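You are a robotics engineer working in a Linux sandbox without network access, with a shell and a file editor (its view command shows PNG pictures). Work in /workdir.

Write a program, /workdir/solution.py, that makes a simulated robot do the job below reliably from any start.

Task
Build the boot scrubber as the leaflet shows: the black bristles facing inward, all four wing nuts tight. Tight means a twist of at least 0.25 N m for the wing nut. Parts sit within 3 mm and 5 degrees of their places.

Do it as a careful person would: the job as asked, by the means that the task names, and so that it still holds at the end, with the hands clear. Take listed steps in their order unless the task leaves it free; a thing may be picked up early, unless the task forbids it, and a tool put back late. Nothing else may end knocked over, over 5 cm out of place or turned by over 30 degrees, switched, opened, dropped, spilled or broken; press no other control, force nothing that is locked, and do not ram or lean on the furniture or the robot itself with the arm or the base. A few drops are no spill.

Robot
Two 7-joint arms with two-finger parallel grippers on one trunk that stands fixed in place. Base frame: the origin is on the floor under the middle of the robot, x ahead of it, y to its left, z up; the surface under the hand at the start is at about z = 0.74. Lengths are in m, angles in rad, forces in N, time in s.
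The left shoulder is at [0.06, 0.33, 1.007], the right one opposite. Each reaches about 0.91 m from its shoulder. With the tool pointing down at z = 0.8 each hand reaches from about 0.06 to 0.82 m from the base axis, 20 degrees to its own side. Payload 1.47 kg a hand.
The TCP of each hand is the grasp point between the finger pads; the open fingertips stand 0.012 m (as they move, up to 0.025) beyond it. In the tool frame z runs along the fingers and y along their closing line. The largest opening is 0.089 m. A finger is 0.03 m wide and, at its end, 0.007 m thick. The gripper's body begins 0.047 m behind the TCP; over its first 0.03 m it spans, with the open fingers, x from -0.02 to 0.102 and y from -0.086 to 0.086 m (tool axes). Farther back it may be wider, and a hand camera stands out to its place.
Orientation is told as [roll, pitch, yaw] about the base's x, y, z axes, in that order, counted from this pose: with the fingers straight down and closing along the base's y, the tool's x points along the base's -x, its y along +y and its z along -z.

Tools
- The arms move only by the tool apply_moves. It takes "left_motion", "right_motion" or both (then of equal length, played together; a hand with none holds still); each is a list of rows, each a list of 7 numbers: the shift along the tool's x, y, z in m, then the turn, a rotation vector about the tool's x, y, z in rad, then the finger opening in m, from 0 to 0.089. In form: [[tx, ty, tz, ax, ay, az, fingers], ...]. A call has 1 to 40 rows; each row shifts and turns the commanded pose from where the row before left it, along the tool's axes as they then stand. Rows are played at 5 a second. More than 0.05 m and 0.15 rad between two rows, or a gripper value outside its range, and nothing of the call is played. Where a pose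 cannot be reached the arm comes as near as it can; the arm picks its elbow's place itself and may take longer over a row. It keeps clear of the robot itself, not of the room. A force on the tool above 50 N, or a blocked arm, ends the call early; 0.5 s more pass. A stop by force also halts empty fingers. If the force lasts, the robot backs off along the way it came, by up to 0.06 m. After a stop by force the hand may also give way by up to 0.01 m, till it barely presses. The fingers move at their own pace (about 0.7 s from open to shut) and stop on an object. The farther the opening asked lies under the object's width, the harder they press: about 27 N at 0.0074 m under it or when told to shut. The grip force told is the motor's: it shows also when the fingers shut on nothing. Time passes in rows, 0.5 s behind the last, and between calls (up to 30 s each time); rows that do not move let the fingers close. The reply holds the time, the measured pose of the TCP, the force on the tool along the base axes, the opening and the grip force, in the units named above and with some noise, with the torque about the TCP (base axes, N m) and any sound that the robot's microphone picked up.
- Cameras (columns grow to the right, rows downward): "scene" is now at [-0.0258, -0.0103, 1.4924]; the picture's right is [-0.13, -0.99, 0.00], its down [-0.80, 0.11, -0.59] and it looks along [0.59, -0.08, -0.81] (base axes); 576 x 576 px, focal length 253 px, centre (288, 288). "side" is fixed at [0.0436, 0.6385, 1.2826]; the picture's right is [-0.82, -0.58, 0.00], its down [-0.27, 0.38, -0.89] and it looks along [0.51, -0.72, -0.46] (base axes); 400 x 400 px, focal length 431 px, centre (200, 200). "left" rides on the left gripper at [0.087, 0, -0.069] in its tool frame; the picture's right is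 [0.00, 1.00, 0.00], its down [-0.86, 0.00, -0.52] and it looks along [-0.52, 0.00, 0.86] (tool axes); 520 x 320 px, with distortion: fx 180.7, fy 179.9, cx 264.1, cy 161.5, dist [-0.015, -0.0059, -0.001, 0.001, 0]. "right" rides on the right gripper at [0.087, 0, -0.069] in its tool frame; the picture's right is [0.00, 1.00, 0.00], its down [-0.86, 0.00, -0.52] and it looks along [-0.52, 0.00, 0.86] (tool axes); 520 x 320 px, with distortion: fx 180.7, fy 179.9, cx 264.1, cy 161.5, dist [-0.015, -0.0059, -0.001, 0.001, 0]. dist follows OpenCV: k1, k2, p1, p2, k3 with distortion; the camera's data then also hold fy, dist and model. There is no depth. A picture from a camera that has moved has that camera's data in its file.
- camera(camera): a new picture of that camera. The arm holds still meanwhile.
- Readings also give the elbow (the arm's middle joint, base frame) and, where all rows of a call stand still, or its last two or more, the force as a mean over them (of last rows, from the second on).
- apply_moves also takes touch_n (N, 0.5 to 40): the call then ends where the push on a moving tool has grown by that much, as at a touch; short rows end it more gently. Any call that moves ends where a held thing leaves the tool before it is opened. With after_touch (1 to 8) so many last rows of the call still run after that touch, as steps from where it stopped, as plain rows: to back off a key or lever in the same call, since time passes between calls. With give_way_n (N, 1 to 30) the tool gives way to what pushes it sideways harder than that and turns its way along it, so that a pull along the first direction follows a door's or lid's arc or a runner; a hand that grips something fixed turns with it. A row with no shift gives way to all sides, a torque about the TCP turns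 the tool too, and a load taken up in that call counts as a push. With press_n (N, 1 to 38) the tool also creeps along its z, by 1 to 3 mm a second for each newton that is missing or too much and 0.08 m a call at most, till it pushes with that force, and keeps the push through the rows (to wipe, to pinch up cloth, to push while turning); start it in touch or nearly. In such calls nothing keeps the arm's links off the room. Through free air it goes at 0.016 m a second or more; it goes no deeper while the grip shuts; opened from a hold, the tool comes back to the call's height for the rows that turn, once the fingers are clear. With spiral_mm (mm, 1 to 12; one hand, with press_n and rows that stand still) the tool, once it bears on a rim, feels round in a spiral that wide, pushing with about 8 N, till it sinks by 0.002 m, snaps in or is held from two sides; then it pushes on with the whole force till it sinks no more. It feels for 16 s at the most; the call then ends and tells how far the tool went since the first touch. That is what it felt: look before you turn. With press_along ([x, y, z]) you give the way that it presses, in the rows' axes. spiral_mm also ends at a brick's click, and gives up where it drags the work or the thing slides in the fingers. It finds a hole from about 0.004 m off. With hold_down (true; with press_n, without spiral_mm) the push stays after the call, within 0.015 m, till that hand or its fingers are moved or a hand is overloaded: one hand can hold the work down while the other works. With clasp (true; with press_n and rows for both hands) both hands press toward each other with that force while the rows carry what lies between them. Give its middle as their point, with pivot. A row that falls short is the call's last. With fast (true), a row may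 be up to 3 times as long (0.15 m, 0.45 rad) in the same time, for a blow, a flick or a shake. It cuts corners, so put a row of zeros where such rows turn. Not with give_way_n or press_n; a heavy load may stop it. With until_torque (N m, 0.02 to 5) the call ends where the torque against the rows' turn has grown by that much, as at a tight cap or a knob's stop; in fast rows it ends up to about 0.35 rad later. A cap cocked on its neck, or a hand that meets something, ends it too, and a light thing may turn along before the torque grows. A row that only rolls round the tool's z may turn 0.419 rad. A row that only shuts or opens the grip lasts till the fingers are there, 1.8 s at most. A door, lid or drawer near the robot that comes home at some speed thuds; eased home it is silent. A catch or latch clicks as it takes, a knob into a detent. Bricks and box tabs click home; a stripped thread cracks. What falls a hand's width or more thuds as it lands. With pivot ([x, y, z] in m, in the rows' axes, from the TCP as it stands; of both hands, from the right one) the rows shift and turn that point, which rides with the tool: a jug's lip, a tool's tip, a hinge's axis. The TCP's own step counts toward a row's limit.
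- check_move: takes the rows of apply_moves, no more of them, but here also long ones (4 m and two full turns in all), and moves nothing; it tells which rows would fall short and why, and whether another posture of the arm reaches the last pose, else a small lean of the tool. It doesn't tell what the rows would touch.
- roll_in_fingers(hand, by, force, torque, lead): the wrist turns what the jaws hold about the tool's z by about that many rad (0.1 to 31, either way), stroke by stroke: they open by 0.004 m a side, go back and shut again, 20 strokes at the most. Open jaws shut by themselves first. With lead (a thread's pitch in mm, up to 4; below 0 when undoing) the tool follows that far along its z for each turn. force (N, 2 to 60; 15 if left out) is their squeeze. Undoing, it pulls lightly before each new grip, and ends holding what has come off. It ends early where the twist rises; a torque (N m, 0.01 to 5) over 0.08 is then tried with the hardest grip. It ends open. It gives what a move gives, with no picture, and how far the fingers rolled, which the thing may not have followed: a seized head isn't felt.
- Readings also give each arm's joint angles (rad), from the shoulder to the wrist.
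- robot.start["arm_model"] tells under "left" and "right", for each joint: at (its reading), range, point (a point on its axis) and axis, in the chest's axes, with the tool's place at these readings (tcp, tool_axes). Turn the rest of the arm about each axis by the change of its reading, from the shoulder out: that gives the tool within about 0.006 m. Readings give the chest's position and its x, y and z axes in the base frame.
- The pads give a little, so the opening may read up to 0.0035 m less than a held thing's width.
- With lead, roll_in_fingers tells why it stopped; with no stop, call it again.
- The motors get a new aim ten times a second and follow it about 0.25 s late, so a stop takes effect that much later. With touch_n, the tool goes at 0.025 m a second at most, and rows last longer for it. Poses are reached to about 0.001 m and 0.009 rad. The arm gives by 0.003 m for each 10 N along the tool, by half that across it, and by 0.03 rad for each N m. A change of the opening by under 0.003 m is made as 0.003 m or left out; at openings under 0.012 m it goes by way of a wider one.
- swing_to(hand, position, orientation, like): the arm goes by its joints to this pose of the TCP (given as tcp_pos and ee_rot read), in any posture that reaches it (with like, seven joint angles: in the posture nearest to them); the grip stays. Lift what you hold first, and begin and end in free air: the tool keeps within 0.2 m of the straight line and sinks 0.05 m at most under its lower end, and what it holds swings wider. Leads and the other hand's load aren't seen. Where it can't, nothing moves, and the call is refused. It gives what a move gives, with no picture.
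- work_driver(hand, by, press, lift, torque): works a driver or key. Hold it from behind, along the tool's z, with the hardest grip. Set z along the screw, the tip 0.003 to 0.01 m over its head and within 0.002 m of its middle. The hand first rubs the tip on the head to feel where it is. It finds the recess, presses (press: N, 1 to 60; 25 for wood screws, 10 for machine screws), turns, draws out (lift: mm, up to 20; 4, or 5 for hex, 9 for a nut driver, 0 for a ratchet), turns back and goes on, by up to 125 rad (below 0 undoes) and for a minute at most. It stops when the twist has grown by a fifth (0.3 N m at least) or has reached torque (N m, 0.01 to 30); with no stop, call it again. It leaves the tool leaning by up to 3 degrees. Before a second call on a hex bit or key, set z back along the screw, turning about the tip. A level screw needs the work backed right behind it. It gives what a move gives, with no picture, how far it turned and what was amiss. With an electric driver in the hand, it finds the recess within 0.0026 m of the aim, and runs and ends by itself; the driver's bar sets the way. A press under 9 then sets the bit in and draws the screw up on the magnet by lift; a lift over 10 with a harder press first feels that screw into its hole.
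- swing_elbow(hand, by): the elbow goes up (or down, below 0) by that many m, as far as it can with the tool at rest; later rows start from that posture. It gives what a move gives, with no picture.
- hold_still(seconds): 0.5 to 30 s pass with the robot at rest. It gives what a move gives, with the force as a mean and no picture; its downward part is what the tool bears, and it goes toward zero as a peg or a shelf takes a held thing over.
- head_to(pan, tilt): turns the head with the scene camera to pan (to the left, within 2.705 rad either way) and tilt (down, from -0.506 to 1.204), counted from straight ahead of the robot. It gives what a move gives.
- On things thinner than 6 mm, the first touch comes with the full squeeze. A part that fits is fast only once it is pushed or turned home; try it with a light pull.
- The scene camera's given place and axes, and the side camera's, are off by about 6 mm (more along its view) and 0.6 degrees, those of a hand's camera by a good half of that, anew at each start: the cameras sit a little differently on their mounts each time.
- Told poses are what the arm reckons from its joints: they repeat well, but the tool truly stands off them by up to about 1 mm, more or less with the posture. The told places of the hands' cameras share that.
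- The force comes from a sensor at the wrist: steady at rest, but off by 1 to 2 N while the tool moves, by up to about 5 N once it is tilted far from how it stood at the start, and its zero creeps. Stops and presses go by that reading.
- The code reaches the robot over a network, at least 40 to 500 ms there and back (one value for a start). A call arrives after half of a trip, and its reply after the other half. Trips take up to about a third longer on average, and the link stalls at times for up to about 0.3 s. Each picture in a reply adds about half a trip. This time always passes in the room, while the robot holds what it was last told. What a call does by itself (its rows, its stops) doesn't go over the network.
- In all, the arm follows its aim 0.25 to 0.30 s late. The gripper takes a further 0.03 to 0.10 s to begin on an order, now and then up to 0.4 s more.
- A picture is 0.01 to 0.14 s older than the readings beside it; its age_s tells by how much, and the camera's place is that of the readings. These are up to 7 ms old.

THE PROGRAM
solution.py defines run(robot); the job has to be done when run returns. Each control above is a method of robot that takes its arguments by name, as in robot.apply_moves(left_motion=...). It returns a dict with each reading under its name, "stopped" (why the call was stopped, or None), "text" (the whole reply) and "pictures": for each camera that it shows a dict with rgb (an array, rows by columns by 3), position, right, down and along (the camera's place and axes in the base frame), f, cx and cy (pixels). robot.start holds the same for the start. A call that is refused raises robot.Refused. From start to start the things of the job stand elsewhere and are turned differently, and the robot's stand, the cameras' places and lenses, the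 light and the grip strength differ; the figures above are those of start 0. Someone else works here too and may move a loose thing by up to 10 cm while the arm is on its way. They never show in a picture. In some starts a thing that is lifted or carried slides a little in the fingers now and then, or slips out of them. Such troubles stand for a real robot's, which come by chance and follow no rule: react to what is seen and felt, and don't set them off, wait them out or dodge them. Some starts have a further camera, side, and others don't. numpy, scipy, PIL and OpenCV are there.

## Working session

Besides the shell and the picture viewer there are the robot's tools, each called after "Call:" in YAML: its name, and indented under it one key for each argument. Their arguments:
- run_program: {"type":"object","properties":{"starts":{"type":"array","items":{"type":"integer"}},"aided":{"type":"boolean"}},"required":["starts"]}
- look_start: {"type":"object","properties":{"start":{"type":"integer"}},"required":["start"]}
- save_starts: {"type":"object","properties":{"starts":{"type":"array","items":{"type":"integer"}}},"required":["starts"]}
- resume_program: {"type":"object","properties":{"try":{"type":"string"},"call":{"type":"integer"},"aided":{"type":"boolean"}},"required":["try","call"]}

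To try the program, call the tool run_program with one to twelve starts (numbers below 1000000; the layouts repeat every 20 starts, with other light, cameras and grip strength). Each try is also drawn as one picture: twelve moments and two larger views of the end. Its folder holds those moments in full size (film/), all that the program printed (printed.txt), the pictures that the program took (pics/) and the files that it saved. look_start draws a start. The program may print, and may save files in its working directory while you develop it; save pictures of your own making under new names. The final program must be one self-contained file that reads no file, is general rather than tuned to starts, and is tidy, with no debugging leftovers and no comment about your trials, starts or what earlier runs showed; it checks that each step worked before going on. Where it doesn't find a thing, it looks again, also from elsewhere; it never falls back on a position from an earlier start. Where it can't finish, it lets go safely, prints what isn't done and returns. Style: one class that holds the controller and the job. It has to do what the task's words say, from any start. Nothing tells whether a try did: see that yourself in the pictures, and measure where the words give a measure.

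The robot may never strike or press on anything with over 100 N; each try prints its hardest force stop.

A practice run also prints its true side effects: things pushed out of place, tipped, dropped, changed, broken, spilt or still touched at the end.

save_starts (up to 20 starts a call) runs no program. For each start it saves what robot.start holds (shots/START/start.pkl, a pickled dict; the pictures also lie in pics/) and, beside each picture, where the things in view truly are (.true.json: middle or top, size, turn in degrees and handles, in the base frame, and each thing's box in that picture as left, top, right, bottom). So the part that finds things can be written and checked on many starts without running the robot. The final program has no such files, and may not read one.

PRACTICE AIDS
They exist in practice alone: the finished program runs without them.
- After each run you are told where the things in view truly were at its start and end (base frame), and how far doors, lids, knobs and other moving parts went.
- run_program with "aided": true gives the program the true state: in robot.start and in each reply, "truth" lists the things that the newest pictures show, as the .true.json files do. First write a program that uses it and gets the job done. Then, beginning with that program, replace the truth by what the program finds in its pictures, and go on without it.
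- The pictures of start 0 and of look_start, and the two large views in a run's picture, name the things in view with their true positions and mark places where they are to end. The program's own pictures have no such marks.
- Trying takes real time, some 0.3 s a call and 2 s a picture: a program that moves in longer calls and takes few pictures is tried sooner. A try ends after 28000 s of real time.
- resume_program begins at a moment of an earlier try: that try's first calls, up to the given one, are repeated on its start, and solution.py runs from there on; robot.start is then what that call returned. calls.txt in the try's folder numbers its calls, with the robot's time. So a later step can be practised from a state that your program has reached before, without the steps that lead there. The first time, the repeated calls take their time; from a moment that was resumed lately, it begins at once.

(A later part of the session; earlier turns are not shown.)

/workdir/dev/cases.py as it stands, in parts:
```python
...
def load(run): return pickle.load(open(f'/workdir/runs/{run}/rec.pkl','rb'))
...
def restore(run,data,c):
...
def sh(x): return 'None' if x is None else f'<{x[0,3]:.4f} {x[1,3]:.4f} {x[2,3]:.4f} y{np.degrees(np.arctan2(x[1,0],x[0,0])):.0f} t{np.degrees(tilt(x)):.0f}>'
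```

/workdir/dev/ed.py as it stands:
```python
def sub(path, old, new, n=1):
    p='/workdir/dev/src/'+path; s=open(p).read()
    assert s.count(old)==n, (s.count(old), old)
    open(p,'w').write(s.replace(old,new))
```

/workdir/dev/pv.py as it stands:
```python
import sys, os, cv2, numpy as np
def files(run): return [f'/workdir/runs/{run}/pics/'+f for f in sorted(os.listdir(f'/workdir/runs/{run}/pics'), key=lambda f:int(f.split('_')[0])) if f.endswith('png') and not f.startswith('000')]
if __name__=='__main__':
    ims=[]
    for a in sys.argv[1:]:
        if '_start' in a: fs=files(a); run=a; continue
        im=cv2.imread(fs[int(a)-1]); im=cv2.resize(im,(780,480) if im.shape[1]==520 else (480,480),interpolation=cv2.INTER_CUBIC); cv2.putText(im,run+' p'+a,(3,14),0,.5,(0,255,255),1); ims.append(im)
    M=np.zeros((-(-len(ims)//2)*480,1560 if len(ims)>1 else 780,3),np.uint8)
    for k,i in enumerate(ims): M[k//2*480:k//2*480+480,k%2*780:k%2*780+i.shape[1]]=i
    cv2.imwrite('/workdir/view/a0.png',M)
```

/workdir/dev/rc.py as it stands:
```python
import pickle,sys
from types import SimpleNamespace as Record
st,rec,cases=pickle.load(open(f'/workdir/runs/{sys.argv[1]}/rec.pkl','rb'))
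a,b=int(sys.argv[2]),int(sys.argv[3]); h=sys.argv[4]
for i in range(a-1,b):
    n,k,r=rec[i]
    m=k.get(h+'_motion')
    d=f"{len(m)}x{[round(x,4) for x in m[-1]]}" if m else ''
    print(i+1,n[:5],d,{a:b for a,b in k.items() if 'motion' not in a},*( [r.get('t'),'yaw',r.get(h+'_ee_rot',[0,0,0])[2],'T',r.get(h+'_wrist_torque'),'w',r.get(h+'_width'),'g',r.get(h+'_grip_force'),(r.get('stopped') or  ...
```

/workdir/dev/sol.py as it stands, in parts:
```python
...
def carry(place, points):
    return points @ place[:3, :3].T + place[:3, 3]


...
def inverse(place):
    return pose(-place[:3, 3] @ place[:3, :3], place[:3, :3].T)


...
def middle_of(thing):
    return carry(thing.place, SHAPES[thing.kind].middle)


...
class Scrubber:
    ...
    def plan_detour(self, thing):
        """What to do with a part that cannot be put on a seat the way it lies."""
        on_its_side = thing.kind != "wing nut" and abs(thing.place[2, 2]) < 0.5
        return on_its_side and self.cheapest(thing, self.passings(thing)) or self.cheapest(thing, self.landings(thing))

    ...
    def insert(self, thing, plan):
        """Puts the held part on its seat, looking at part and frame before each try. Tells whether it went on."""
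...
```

```bash
cd /workdir/dev; python t_top.py 01 020 021 022 2>&1 | grep "/12[0-9] \|FAIL" | tail -70; diff <(cat src_v5/40_plan.py) src/40_plan.py
```

```text
13-15 49 t125/124 z11 ax0 c9.4 gc0.0 lean1>35  [0.0413] OK -> 90 0.1 -0.6 -1.8
13-4 78 t125/124 z14 ax0 c9.2 gc0.0 lean0>35  [0.0411] OK -> 90 -0.6 0.6 -0.1
13-4 139 t125/124 z13 ax0 c10.2 gc0.0 lean2>35  [0.0411] OK -> 90 0.2 -0.2 -0.5
13-9 69 t125/124 z14 ax0 c9.2 gc0.0 lean1>35  [0.0411] OK -> 90 0.1 0.3 0.
15-44 178 t123/124 z13 ax0 c9.2 gc0.0 lean1>33  [0.0413] OK -> 90 0.1 -0. -1.3
15-55 497 t124/124 z15 ax0 c9.3 gc0.0 lean5>34  [0.0411] OK -> 0 1.6 -0.7 -0.5
17-55 531 t125/124 z13 ax0 c9.3 gc0.0 lean1>35  [0.0411] OK -> 108 1. -0.7 -1.3
18-75 507 t124/124 z13 ax0 c9.2 gc0.0 lean1>34  [0.0412] OK -> 90 0.2 0.8 -1.2
19-65 366 t91/90 z9 ax0 c5.5 gc1.9 lean15>65  [0.0152] FAIL -> 90 0.9 -0.7 -0.2
19-65 381 t102/90 z11 ax0 c7.9 gc1.9 lean15>61  [0.0111] FAIL -> 124 0.3 -0.2 -0.3
19-65 394 t123/124 z12 ax0 c9.1 gc0.0 lean1>33  [0.0411] OK -> 0 0. 0.2 -1.
19-65 567 t40/155 z61 ax0 c4.4 gc1.1 lean23>22  [0.0] FAIL -> 164 2.8 -0.5 11.6
19-65 591 t21/164 z58 ax0 c4.0 gc2.5 lean24>3  [0.0] FAIL -> 166 1.5 -2.8 11.4
19-65 606 t24/166 z57 ax0 c3.0 gc0.0 lean14>20 track [] FAIL -> 166 -0.1 -3.1 10.5
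19-65 950 t168/166 z67 ax0 c17.9 gc1.9 lean4>51  [] FAIL -> 169 0.6 -0.7 0.6
19-65 964 t170/169 z66 ax0 c18.2 gc2.4 lean15>37  [] FAIL -> 170 0.7 -0.3 -0.
19-65 975 t171/170 z66 ax0 c19.3 gc2.2 lean10>48  [] FAIL -> 173 1.1 0.2 0.1
19-65 985 t172/173 z66 ax0 c19.6 gc1.9 lean5>46  [0.0181] FAIL -> 180 0.8 0.1 0.3
20-65 492 t129/124 z10 ax0 c14.3 gc1.9 lean15>52  [] FAIL -> 124 -1. 0.6 -3.3
20-65 506 t124/124 z13 ax0 c13.7 gc1.4 lean12>34  [0.0115] FAIL -> 90 0.5 0.4 -0.2
20-65 527 t88/90 z8 ax0 c9.8 gc2.8 lean10>59  [0.0111] FAIL -> 90 0.1 1.2 -0.5
20-65 541 t146/90 z15 ax0 c21.7 gc0.3 lean0>0 track [] FAIL -> 90 0.1 -1.4 -2.4
20-65 568 t89/90 z8 ax0 c4.9 gc0.7 lean23>37  [0.0137] FAIL -> 90 0.4 0.8 -0.3
20-65 584 t95/90 z10 ax0 c6.9 gc1.9 lean15>54  [0.0111] FAIL -> 90 1.3 0.2 -0.1
22-84 299 t124/124 z13 ax0 c9.2 gc0.0 lean1>34  [0.0412] OK -> 90 -0.1 -0.2 -0.7
22-89 476 t90/90 z9 ax0 c6.2 gc2.1 lean25>52  [0.0] FAIL -> 90 0.4 1. 0.4
22-89 493 t97/90 z14 ax0 c6.8 gc2.8 lean36>34  [0.0] FAIL -> 90 3.8 3. 1.7
22-89 509 t99/90 z15 ax0 c7.4 gc2.8 lean36>35  [0.0] FAIL -> 90 4.2 3.8 1.6
22-89 524 t100/90 z9 ax0 c28.7 gc2.6 lean25>23 track [] FAIL -> 90 -2.2 -0.5 -1.8
22-89 535 t88/90 z8 ax0 c26.3 gc2.4 lean15>12  [0.0059] FAIL -> 90 -0.4 0.9 -0.5
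22-89 549 t93/90 z9 ax0 c9.3 gc2.8 lean36>29  [0.0] FAIL -> 124 -0.1 0.3 -1.
22-98 580 t38/38 z6 ax1 c2.4 gc0.2 lean15>26  [0.018] FAIL -> 16 -0.7 -1. 0.3
61,63c61,63
< def at_hand(points):
<     """Whether one of the arms can get at these points of the bench."""
<     return np.min([np.linalg.norm((points - shoulder(hand))[..., :2], axis=-1) for hand in SIDE], axis=0) < 0.77
---
> def spare_reach(points):
>     """How far within the reach of the nearer arm these points of the bench lie."""
>     return 0.77 - np.min([np.linalg.norm((points - shoulder(hand))[..., :2], axis=-1) for hand in SIDE], axis=0)
180,182c180
<     leans, slides = (0, 0.2, -0.2, 0.4, -0.4), (0,)
<     if tilt(place) > 0.5 and 0 in part.axes:
<         leans, slides = (*leans, 0.6, -0.6), (0, 0.007, -0.007)
---
>     leans, slides = (0, 0.2, -0.2, 0.4, -0.4), (0, 0.007, -0.007) if tilt(place) > 0.5 and 0 in part.axes else (0,)
207c205
<             if not 0.003 < width < 0.075 or axis == 0 and depth < 0.003:
---
>             if not 0.003 < width < 0.075 or axis == 0 and depth < 0.0048:
211c209,210
<             for askew, spare in itertools.product((0, 0.18, -0.18), (part.spare, part.spare / 2)):
---
>             askews = (0,) if thing.kind == "wing nut" else (0, 0.18, -0.18)
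>             for askew, spare in itertools.product(askews, (part.spare, part.spare / 2)):
215a215,232
> 
> 
> def scoops(nut):
>     """Likewise for taking a nut however it lies, any way round: the shutting fingers turn it as they like."""
>     cloud, wings, hub = carry(nut.place, SHAPES[nut.kind].cloud), np.arctan2(*nut.place[1::-1, 0]), 0.018
>     for yaw, lean, slide, tips in itertools.product(np.arange(16) * np.pi / 8, (0, 0.25, -0.25, 0.5, -0.5),
>                                                     (0, 0.007, -0.007), (0.001, 0.006, 0.012)):
>         base = pose(middle_of(nut), spin(UP * (wings + yaw)) @ spin((0, lean, 0)) @ HAND_DOWN) @ pose((slide, 0, 0))
>         local = carry(inverse(base), cloud)
>         depth = (base[2, 3] - cloud[:, 2].min() - tips - 0.013 * abs(base[2, 0])) / -base[2, 2]
>         pinched = (abs(local[:, 0]) < 0.013) & (local[:, 2] < depth - 0.002)
>         if pinched.mean() < 0.3:
>             continue
>         tool = base @ pose((0, (local[:, 1].min() + local[:, 1].max()) / 2, depth - fingertip(hub)))
>         cost = 5 * (1 - pinched.mean()) + abs(lean) + 80 * abs(slide) + 0.8 * abs(np.sin(2 * yaw))
>         for spare in (0.014, 0.007):
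>             yield Record(tool=tool, hold=inverse(tool) @ nut.place, width=hub, axis=None, low=tips < 0.002, bite=0,
>                          opening=np.ptp(local[:, 1]) + spare, cost=cost + 0.6 * (spare < 0.01))
```

```bash
cd /workdir/dev; python rc.py 023_start101 277 290 left; awk '$1>=272 && $1<=290' ../runs/023_start101/log.txt | cut -c1-220; python pv.py 023_start101 75 76 77
```

```text
277 check 6x[0.0, 0.0, 0.02, 0.0, 0.0, 0.0, 0.07] {} None yaw 0 T None w None g None 
278 apply 39x[0.0, 0.0, 0.0, 0.0, 0.0, 0.0, 0.048] {} 554.9 yaw -1.536 T [0.02, 0.02, 0.0] w 0.048 g 0.0 
279 camer  {'camera': 'left'} None yaw 0 T None w None g None 
280 apply 3x[0.0, 0.0, 0.0, 0.0, 0.0, 0.0, 0.048] {'touch_n': 6} 556.3 yaw -1.567 T [0.05, 0.01, 0.01] w 0.048 g 0.1 
281 apply 11x[0.0, 0.0, 0.0, 0.0, 0.0, 0.0, 0.048] {'touch_n': 4} 558.8 yaw -1.567 T [0.01, 0.05, 0.01] w 0.048 g 0.4 stopped in row 10 (left hand): the force on the tool changed
282 apply 2x[0.0, 0.0, 0.0, 0.0, 0.0, 0.0, 0.048] {} 559.8 yaw -1.558 T [0.01, 0.04, 0.0] w 0.048 g 0.2 
283 apply 2x[0.0, 0.0, 0.0, 0.0, 0.0, 0.0, 0.048] {} 560.9 yaw -1.567 T [0.0, 0.0, 0.0] w 0.048 g 0.0 
284 apply 1x[0, 0, 0, 0, 0, 0, 0.0] {} 561.9 yaw -1.567 T [0.11, -0.04, 0.0] w 0.0228 g 0.1 stopped in row 1 (left hand): the force on the tool passed i
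285 apply 5x[0.0, 0.0, 0.0, 0.0, 0.0, 0.0, 0.0] {} 563.5 yaw -1.567 T [0.01, 0.03, -0.01] w 0.0204 g 28.0 
286 apply 13x[0.0, 0.0, 0.0, 0.0, 0.0, 0.0, 0.0] {} 566.7 yaw -1.539 T [0.01, 0.0, 0.01] w 0.0204 g 28.2 
287 apply 9x[0.0, 0.0, 0.0, 0.0, 0.0, 0.0, 0.0] {'touch_n': 4} 569.1 yaw -1.533 T [0.04, 0.03, 0.0] w 0.0204 g 27.9 
288 apply 17x[0.0, 0.0, 0.0, 0.0, 0.0, 0.0, 0.0] {'touch_n': 4} 572.5 yaw -1.533 T [0.02, 0.01, 0.0] w 0.0204 g 28.1 stopped in row 14 (left hand): the force on the tool changed
289 apply 1x[0, 0, 0, 0, 0, 0, 0.0334] {} 573.5 yaw -1.533 T [0.01, 0.02, 0.0] w 0.0332 g 0.1 
290 apply 5x[0.0, 0.0, 0.0, 0.0, 0.0, 0.0, 0.0334] {} 575.1 yaw -1.533 T [0.02, -0.03, 0.0] w 0.0332 g 0.1 
 272 p 74    537    carry_to = False  wing nut<0.6463 0.0529 0.7400 y-117.2 t0.2> cpu0.0
 272 p 74    537   set_down = None  wing nut<0.6463 0.0529 0.7400 y-117.2 t0.2> cpu0.0
 276 p 76    545    recognise = <0.6323 0.0578 0.7532 y-133.0 t124.6>  wing nut<0.6463 0.0529 0.7400 y-117.2 t0.2> cpu0.5 sup [0.34, 0.48, 0.78, 0.77, 0.78, 0.52] 6
 276 p 76    545   inspect = True  wing nut<0.6323 0.0578 0.7532 y-133.0 t124.6> ERR[-0.  -0.4 -0.7] tt124 cpu0.6
 276 p 76    545   seat_of = None  wing nut<0.6323 0.0578 0.7532 y-133.0 t124.6> cpu0.0
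 276 p 76    545   plan_mounting = None  wing nut<0.6323 0.0578 0.7532 y-133.0 t124.6> cpu0.1
 276 p 76    545   plan_detour = None  wing nut<0.6323 0.0578 0.7532 y-133.0 t124.6> cpu0.0
 277 p 76    545   plan_scoop = plan(left c2.2 seatNone axNone w0.018 op0.048 gc1.7 <0.6232 0.0635 0.7653 y92.0 t180.0> tw5.2 -> <0.6223 0.1249 0.7660 y92.0 t180.0> tw5.1)  wing nut<0.6323 0.0578 0.7532 y-133.0 t124.6> c
 277 p 76    545   > pick wing nut<0.6323 0.0578 0.7532 y-133.0 t124.6> plan(left c2.2 seatNone axNone w0.018 op0.048 gc1.7 <0.6232 0.0635 0.7653 y92.0 t180.0> tw5.2 -> <0.6223 0.1249 0.7660 y92.0 t180.0> tw5.1)
 279 p 77    555    track = True  wing nut<0.6314 0.0576 0.7522 y-134.7 t124.6> ERR[-0.8 -0.4 -1.8] tt124 cpu0.0 sup [0.74] 1
 280 p 77    556      play 3 {'touch_n': 6} z0.7883 w0.0480 F [0.1, -0.3, -0.2] T [0.05, 0.01, 0.01] tw5.16
 281 p 77    559    STOP stopped in row 10 (left hand): the force on the tool changed by as much as was asked; the commanded pose now lies on the row's line, as far along as t {'touch_n': 4}
 281 p 77    559      play 11 {'touch_n': 4} z0.7628 w0.0480 F [-0.2, -0.4, 0.2] T [0.01, 0.05, 0.01] tw5.16
 284 p 77    562    STOP stopped in row 1 (left hand): the force on the tool passed its limit at 50 N (the readings are from after the stop); the commanded pose is now the mea {}
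 285 p 77    564   pick = True  wing nut<0.6314 0.0576 0.7522 y-134.7 t124.6> hold<0.0060 0.0089 -0.0121 y-45.0 t124.6> cpu0.1
 286 p 77    567    carry_to = True  wing nut<0.6308 0.1197 0.7889 y-133.2 t124.2> hold<0.0060 0.0089 -0.0121 y-45.0 t124.6> cpu0.0
 287 p 77    569      play 9 {'touch_n': 4} z0.7785 w0.0204 F [0.2, -0.2, -0.7] T [0.04, 0.03, 0.0] tw5.10
 288 p 77    572    STOP stopped in row 14 (left hand): the force on the tool changed by as much as was asked; the commanded pose now lies on the row's line, as far along as t {'touch_n': 4}
 288 p 77    572      play 17 {'touch_n': 4} z0.7681 w0.0204 F [0.2, 0.0, -0.2] T [0.02, 0.01, 0.0] tw5.10
 290 p 77    575   set_down = None  wing nut<0.6323 0.1190 0.7560 y-132.8 t124.6> cpu0.1
```

View /workdir/view/a0.png

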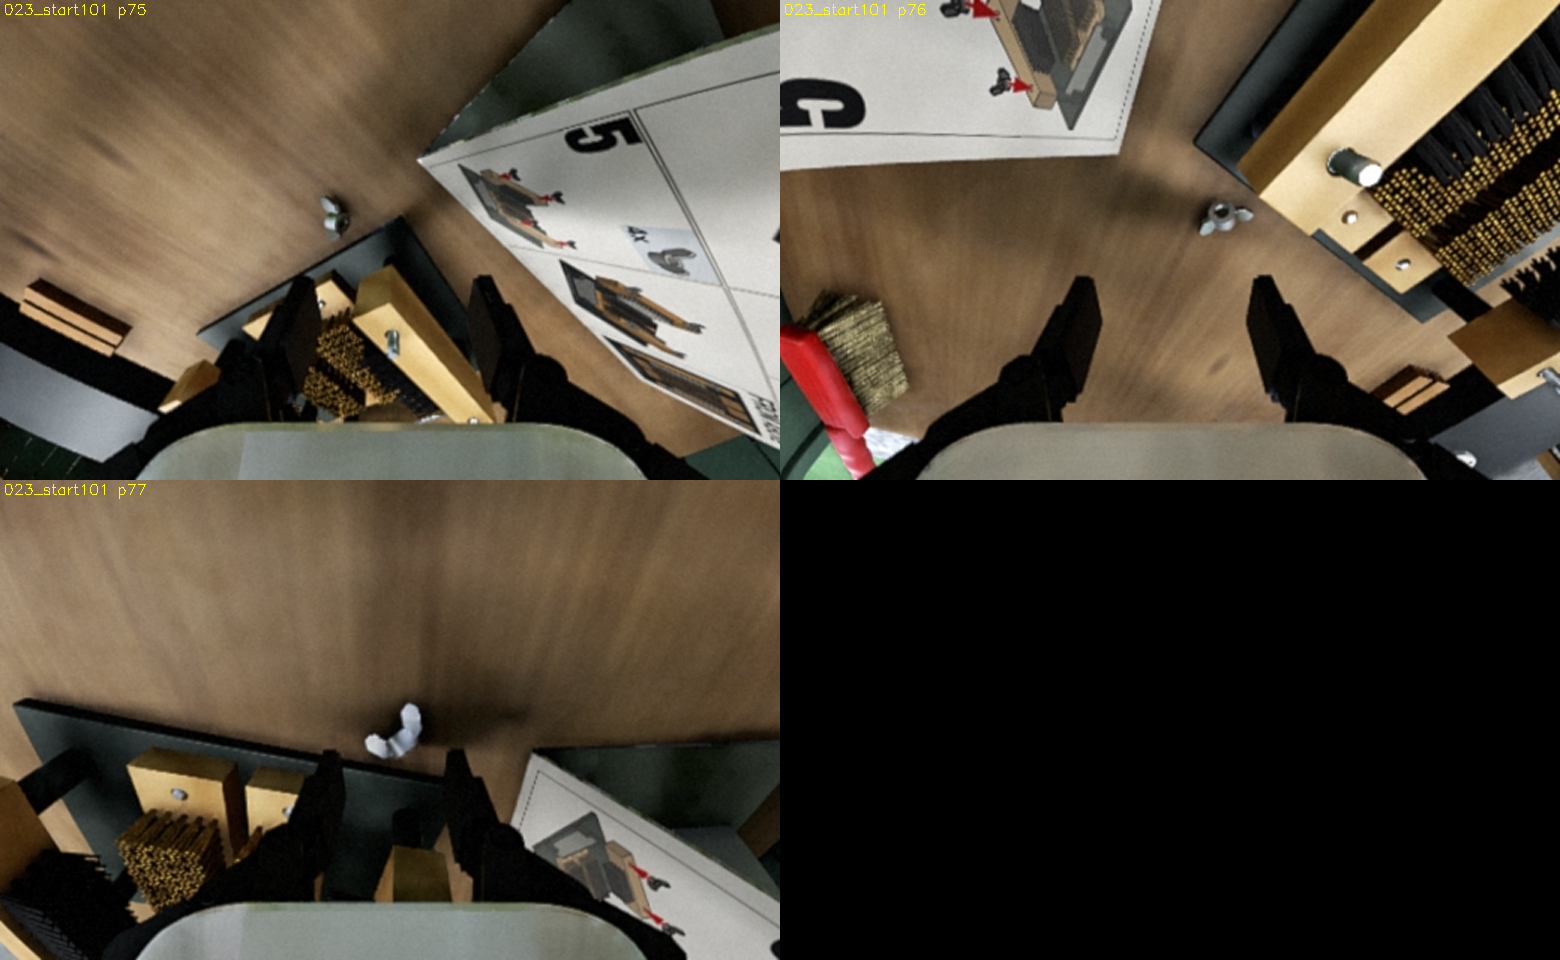

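```bash
cd /workdir/dev; cat t_drop.py; python t_drop.py 015 016 017 018 022 2>&1 | tail -70
```

```text
import re,glob,numpy as np
for f in sorted(glob.glob('/workdir/runs/01[5-9]*/log.txt')+glob.glob('/workdir/runs/02*/log.txt')):
    L=open(f).read().split('\n'); fr=None
    def loc(l,kind='wing nut'):
        m=re.search(kind+r'<(\S+) (\S+) (\S+) y(\S+) t(\S+)>',l); x,y,z,a,t=map(float,m.groups())
        c,s=np.cos(fr[3]),np.sin(fr[3]); dx,dy=x-fr[0],y-fr[1]
        return f'({1e3*(c*dx+s*dy):.0f},{1e3*(-s*dx+c*dy):.0f},{1e3*(z-.74):.0f}) t{t:.0f}'
    for i,l in enumerate(L):
        m=re.search(r'frame<(\S+) (\S+) (\S+) y(\S+) t',l)
        if m: fr=[*map(float,m.groups())]; fr[3]=np.radians(fr[3])
        if fr and ('carry_to = False' in l or ('insert = False' in l and 'carry_to = False' not in L[i-1])) and 'wing nut' in l:
            nx=next((q for q in L[i:] if 'inspect =' in q),None)
            print(f.split('/')[3],l.split()[0],'carry' if 'carry' in l else 'insert',loc(l),'->',nx and ('True' in nx, loc(nx), re.search(r'ERR\[.*?\]',nx)[0] if 'ERR' in nx else ''))
015_start55 506 carry (-48,-289,0) t94 -> (True, '(-64,-272,-1) t0', 'ERR[-0.2 -0.4 -1.3]')
015_start55 520 carry (-13,-122,0) t0 -> (False, '(-13,-122,0) t0', 'ERR[ 49.9 -20.5 -92.5]')
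017_start58 570 carry (81,-414,0) t1 -> (True, '(128,-508,21) t179', 'ERR[ 0.2  0.6 -0.7]')
017_start58 594 carry (122,-505,0) t153 -> (True, '(60,-444,8) t90', 'ERR[ 0.1  0.8 -1.3]')
017_start58 723 insert (64,104,141) t0 -> (True, '(-66,186,1) t0', 'ERR[-0.2 -0.3  0.3]')
017_start58 752 insert (65,105,118) t0 -> (True, '(-67,188,1) t0', 'ERR[ 0.9 -0.3  0.9]')
017_start58 774 insert (65,105,141) t0 -> (True, '(-67,190,1) t0', 'ERR[ 0.3 -0.3  0.4]')
018_start78 632 carry (-35,198,0) t1 -> (False, '(-35,198,0) t1', 'ERR[ -0.6 118.7 -10.5]')
019_start65 153 insert (-1,134,0) t0 -> (False, '(-1,134,0) t0', 'ERR[ -2.1 164.8 -54.5]')
019_start65 331 insert (2,136,0) t0 -> (True, '(-6,19,64) t91', 'ERR[0.9 0.5 0.6]')
019_start65 358 carry (-1,-203,0) t30 -> (True, '(29,-186,9) t91', 'ERR[ 0.4  0.1 -0.5]')
019_start65 403 carry (35,-204,0) t121 -> (True, '(2,-157,0) t0', 'ERR[ 0.5  0.3 -0.5]')
019_start65 551 insert (-1,135,0) t1 -> (True, '(-25,59,61) t40', 'ERR[ 3.2 -0.8 10.9]')
020_start65 179 insert (-146,134,0) t0 -> (False, '(-146,134,0) t0', 'ERR[-80.4  30.1 -92.5]')
020_start65 323 insert (-144,134,0) t0 -> (False, '(-144,134,0) t0', 'ERR[-79.8  29.5 -92.5]')
020_start65 628 insert (-146,135,0) t0 -> (False, '(-146,135,0) t0', 'ERR[-81.6  28.9 -92.5]')
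021_start63 134 insert (-65,-105,141) t0 -> (True, '(-0,-328,1) t0', 'ERR[ 0.3 -0.1 -0.1]')
022_start80 214 carry (-395,79,0) t0 -> (True, '(-428,65,-0) t0', 'ERR[ 0.1 -0.6 -0.7]')
022_start84 328 carry (-56,-409,0) t96 -> (True, '(-62,-422,9) t94', 'ERR[-0.1 -0.5 -0.5]')
022_start89 448 carry (-145,134,0) t0 -> (True, '(-189,94,8) t90', 'ERR[-0.8 -0.6 -1. ]')
022_start89 466 carry (-122,164,0) t50 -> (True, '(-121,155,9) t90', 'ERR[-1.   0.4  0.2]')
022_start89 598 carry (-31,-362,0) t0 -> (True, '(-11,-404,0) t0', 'ERR[-0.1  0.1 -0.5]')
022_start98 558 carry (-108,-451,0) t0 -> (True, '(-156,-440,18) t129', 'ERR[-24.8 -74.8  -2.6]')
022_start99 320 carry (60,-279,0) t0 -> (True, '(-6,-387,11) t100', 'ERR[-0.8  0.1 -0.2]')
023_start101 272 carry (121,-107,0) t0 -> (True, '(123,-92,13) t125', 'ERR[-0.  -0.4 -0.7]')
023_start101 423 carry (315,113,0) t124 -> (True, '(305,95,-0) t0', 'ERR[-0.9 -0.6 -0.8]')
023_start101 564 carry (200,-94,0) t70 -> (True, '(187,-84,0) t0', 'ERR[-1.   0.5 -0.5]')
023_start106 368 carry (-136,-432,0) t35 -> (True, '(-127,-368,17) t94', 'ERR[-0.4  0.3 -0.3]')
023_start110 244 carry (-67,-176,0) t56 -> (True, '(-41,-144,1) t0', 'ERR[0.7 0.3 0.4]')
023_start110 437 carry (142,73,0) t95 -> (True, '(157,61,5) t102', 'ERR[ 1.3  0.1 -5.3]')
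023_start110 580 carry (28,244,0) t124 -> (True, '(79,297,9) t95', 'ERR[ 0.1 -0.4 -0.9]')
```

```bash
cd /workdir/dev; cat > /tmp/e.py <<'EOF'
import sys; sys.path.insert(0,'/workdir/dev')
from ed import sub
sub('40_plan.py', "or axis == 0 and depth < 0.0048:", "or axis == 0 and depth < (0.0048 if abs(base[2, 0]) > 0.1 else 0.003):")
EOF
python /tmp/e.py; sh mk.sh; awk 'length>120' sol.py
cat > t_sc10.py <<'EOF'
from cases import *
import time
for run in ('023_start118','023_start101','023_start110'):
  data=load(run)
  for c in data[2]:
    if c['name']=='plan_detour' and c['args'][0].kind=='wing nut' and c['result'] is None:
        job,(thing,)=restore(run,data,c)
        job.take_turn=lambda h:None
        t0=time.time(); p=job.plan_detour(thing)
        print(run[-3:],c['n'],sh(thing.place),np.round(carry(inverse(job.frame.place),middle_of(thing))*1e3),p and (p.hand,round(p.cost,1),round(p.grasp.cost,1),p.grasp.axis,sh(p.poses[-1])[-5:]))
EOF
python t_sc10.py
```

```text
118 212 <0.6353 -0.0309 0.7620 y14 t89> [ 81. -79.  22.] None
118 568 <0.6965 -0.1593 0.7525 y150 t126> [ 144. -190.    6.] ('right', np.float64(9.4), 0.0, 0, 't144>')
118 587 <0.6467 -0.2074 0.7545 y151 t127> [  94. -239.    8.] ('right', np.float64(9.3), 0.4, 0, 't143>')
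118 605 <0.6961 -0.2574 0.7546 y150 t131> [ 144. -289.    8.] ('right', np.float64(9.5), 0.4, 0, 't139>')
118 622 <0.6463 -0.3068 0.7533 y149 t129> [  94. -338.    6.] ('right', np.float64(9.4), 0.4, 0, 't141>')
118 639 <0.6964 -0.2567 0.7538 y149 t131> [ 144. -288.    7.] ('right', np.float64(9.5), 0.4, 0, 't139>')
118 658 <0.6466 -0.2067 0.7539 y150 t131> [  94. -238.    7.] ('right', np.float64(9.6), 0.4, 0, 't139>')
118 676 <0.6954 -0.1577 0.7516 y149 t118> [ 143. -188.    7.] ('right', np.float64(9.0), 0.0, 0, 't152>')
118 693 <0.6468 -0.2073 0.7535 y150 t128> [  94. -238.    7.] ('right', np.float64(9.4), 0.4, 0, 't142>')
118 710 <0.6953 -0.1573 0.7526 y149 t119> [ 143. -188.    8.] ('right', np.float64(9.0), 0.0, 0, 't151>')
118 727 <0.6474 -0.2068 0.7553 y150 t132> [  95. -239.    8.] ('right', np.float64(9.6), 0.4, 0, 't138>')
118 744 <0.6957 -0.2579 0.7524 y148 t120> [ 144. -288.    7.] ('right', np.float64(8.9), 0.0, 0, 't150>')
118 761 <0.6461 -0.3066 0.7527 y142 t118> [  96. -338.    8.] None
118 778 <0.6958 -0.2572 0.7537 y145 t131> [ 144. -289.    7.] ('right', np.float64(9.5), 0.4, 0, 't139>')
118 795 <0.6467 -0.3062 0.7542 y145 t131> [  95. -338.    7.] ('right', np.float64(9.5), 0.4, 0, 't139>')
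118 812 <0.6955 -0.2562 0.7547 y145 t131> [ 144. -288.    8.] ('right', np.float64(9.5), 0.4, 0, 't139>')
118 830 <0.6445 -0.2066 0.7539 y145 t129> [  93. -238.    7.] ('right', np.float64(9.4), 0.4, 0, 't141>')
118 847 <0.5952 -0.2571 0.7523 y144 t120> [  44. -288.    7.] ('right', np.float64(8.9), 0.0, 0, 't150>')
101 276 <0.6323 0.0578 0.7532 y-133 t125> [127. -84.   8.] ('right', np.float64(12.8), 0.4, 0, 't145>')
101 294 <0.6294 0.1274 0.7528 y-88 t124> [188. -66.   7.] ('left', np.float64(9.4), 0.4, 0, 't146>')
101 311 <0.5826 0.1755 0.7511 y-89 t124> [226. -11.   5.] ('left', np.float64(9.5), 0.4, 0, 't146>')
101 328 <0.5346 0.2247 0.7535 y-89 t125> [265.  46.   8.] ('left', np.float64(9.6), 0.4, 0, 't145>')
101 345 <0.5830 0.1747 0.7531 y-89 t124> [226. -11.   7.] ('left', np.float64(9.5), 0.4, 0, 't146>')
101 362 <0.5327 0.1249 0.7531 y-90 t124> [167.  28.   7.] ('left', np.float64(9.5), 0.4, 0, 't146>')
101 379 <0.4831 0.1754 0.7518 y-90 t124> [206.  87.   6.] ('left', np.float64(9.5), 0.4, 0, 't146>')
101 396 <0.4343 0.2250 0.7523 y-90 t124> [245. 144.   6.] ('left', np.float64(9.4), 0.4, 0, 't146>')
101 413 <0.4829 0.2749 0.7529 y-90 t124> [304. 107.   7.] ('left', np.float64(9.5), 0.4, 0, 't146>')
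101 464 <0.6489 0.1329 0.7566 y-1 t133> [193. -94.  10.] None
101 482 <0.6004 0.1801 0.7535 y0 t124> [228. -37.   8.] ('left', np.float64(9.2), 0.0, 0, 't146>')
101 499 <0.6431 0.1256 0.7525 y92 t123> [194. -97.   7.] ('left', np.float64(9.0), 0.0, 0, 't147>')
101 535 <0.7027 0.1850 0.7499 y-1 t95> [ 252. -136.   10.] None
101 604 <0.4289 0.1655 0.7516 y-5 t101> [177. 129.   9.] None
101 693 <0.4424 0.0551 0.8124 y-140 t130> [89. 96. 65.] None
101 726 <0.4032 -0.1776 0.7548 y114 t124> [-150.   78.    9.] None
101 747 <0.4458 -0.2195 0.7532 y75 t124> [-187.   26.    7.] ('right', np.float64(9.8), 0.0, 0, 't146>')
110 421 <0.5582 0.1480 0.7494 y-58 t95> [142.   8.   8.] None
110 441 <0.5637 0.1955 0.7448 y109 t102> [167.  64.   3.] None
110 466 <0.5833 0.3283 0.7518 y-69 t121> [170. 190.   6.] ('left', np.float64(9.4), 0.0, 0, 't149>')
110 483 <0.5331 0.3780 0.7531 y-69 t125> [120. 241.   7.] ('left', np.float64(9.7), 0.4, 0, 't145>')
110 500 <0.5820 0.3278 0.7526 y-69 t123> [169. 190.   7.] ('left', np.float64(9.5), 0.4, 0, 't147>')
110 517 <0.5323 0.3772 0.7521 y-69 t124> [119. 240.   6.] ('left', np.float64(9.5), 0.4, 0, 't146>')
110 536 <0.4825 0.4284 0.7522 y-69 t124> [ 70. 291.   6.] ('left', np.float64(9.5), 0.4, 0, 't146>')
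110 553 <0.4312 0.4772 0.7525 y-69 t125> [ 19. 341.   7.] ('left', np.float64(9.6), 0.4, 0, 't145>')
110 570 <0.4814 0.4280 0.7522 y-69 t124> [ 69. 291.   6.] ('left', np.float64(9.6), 0.4, 0, 't146>')
```

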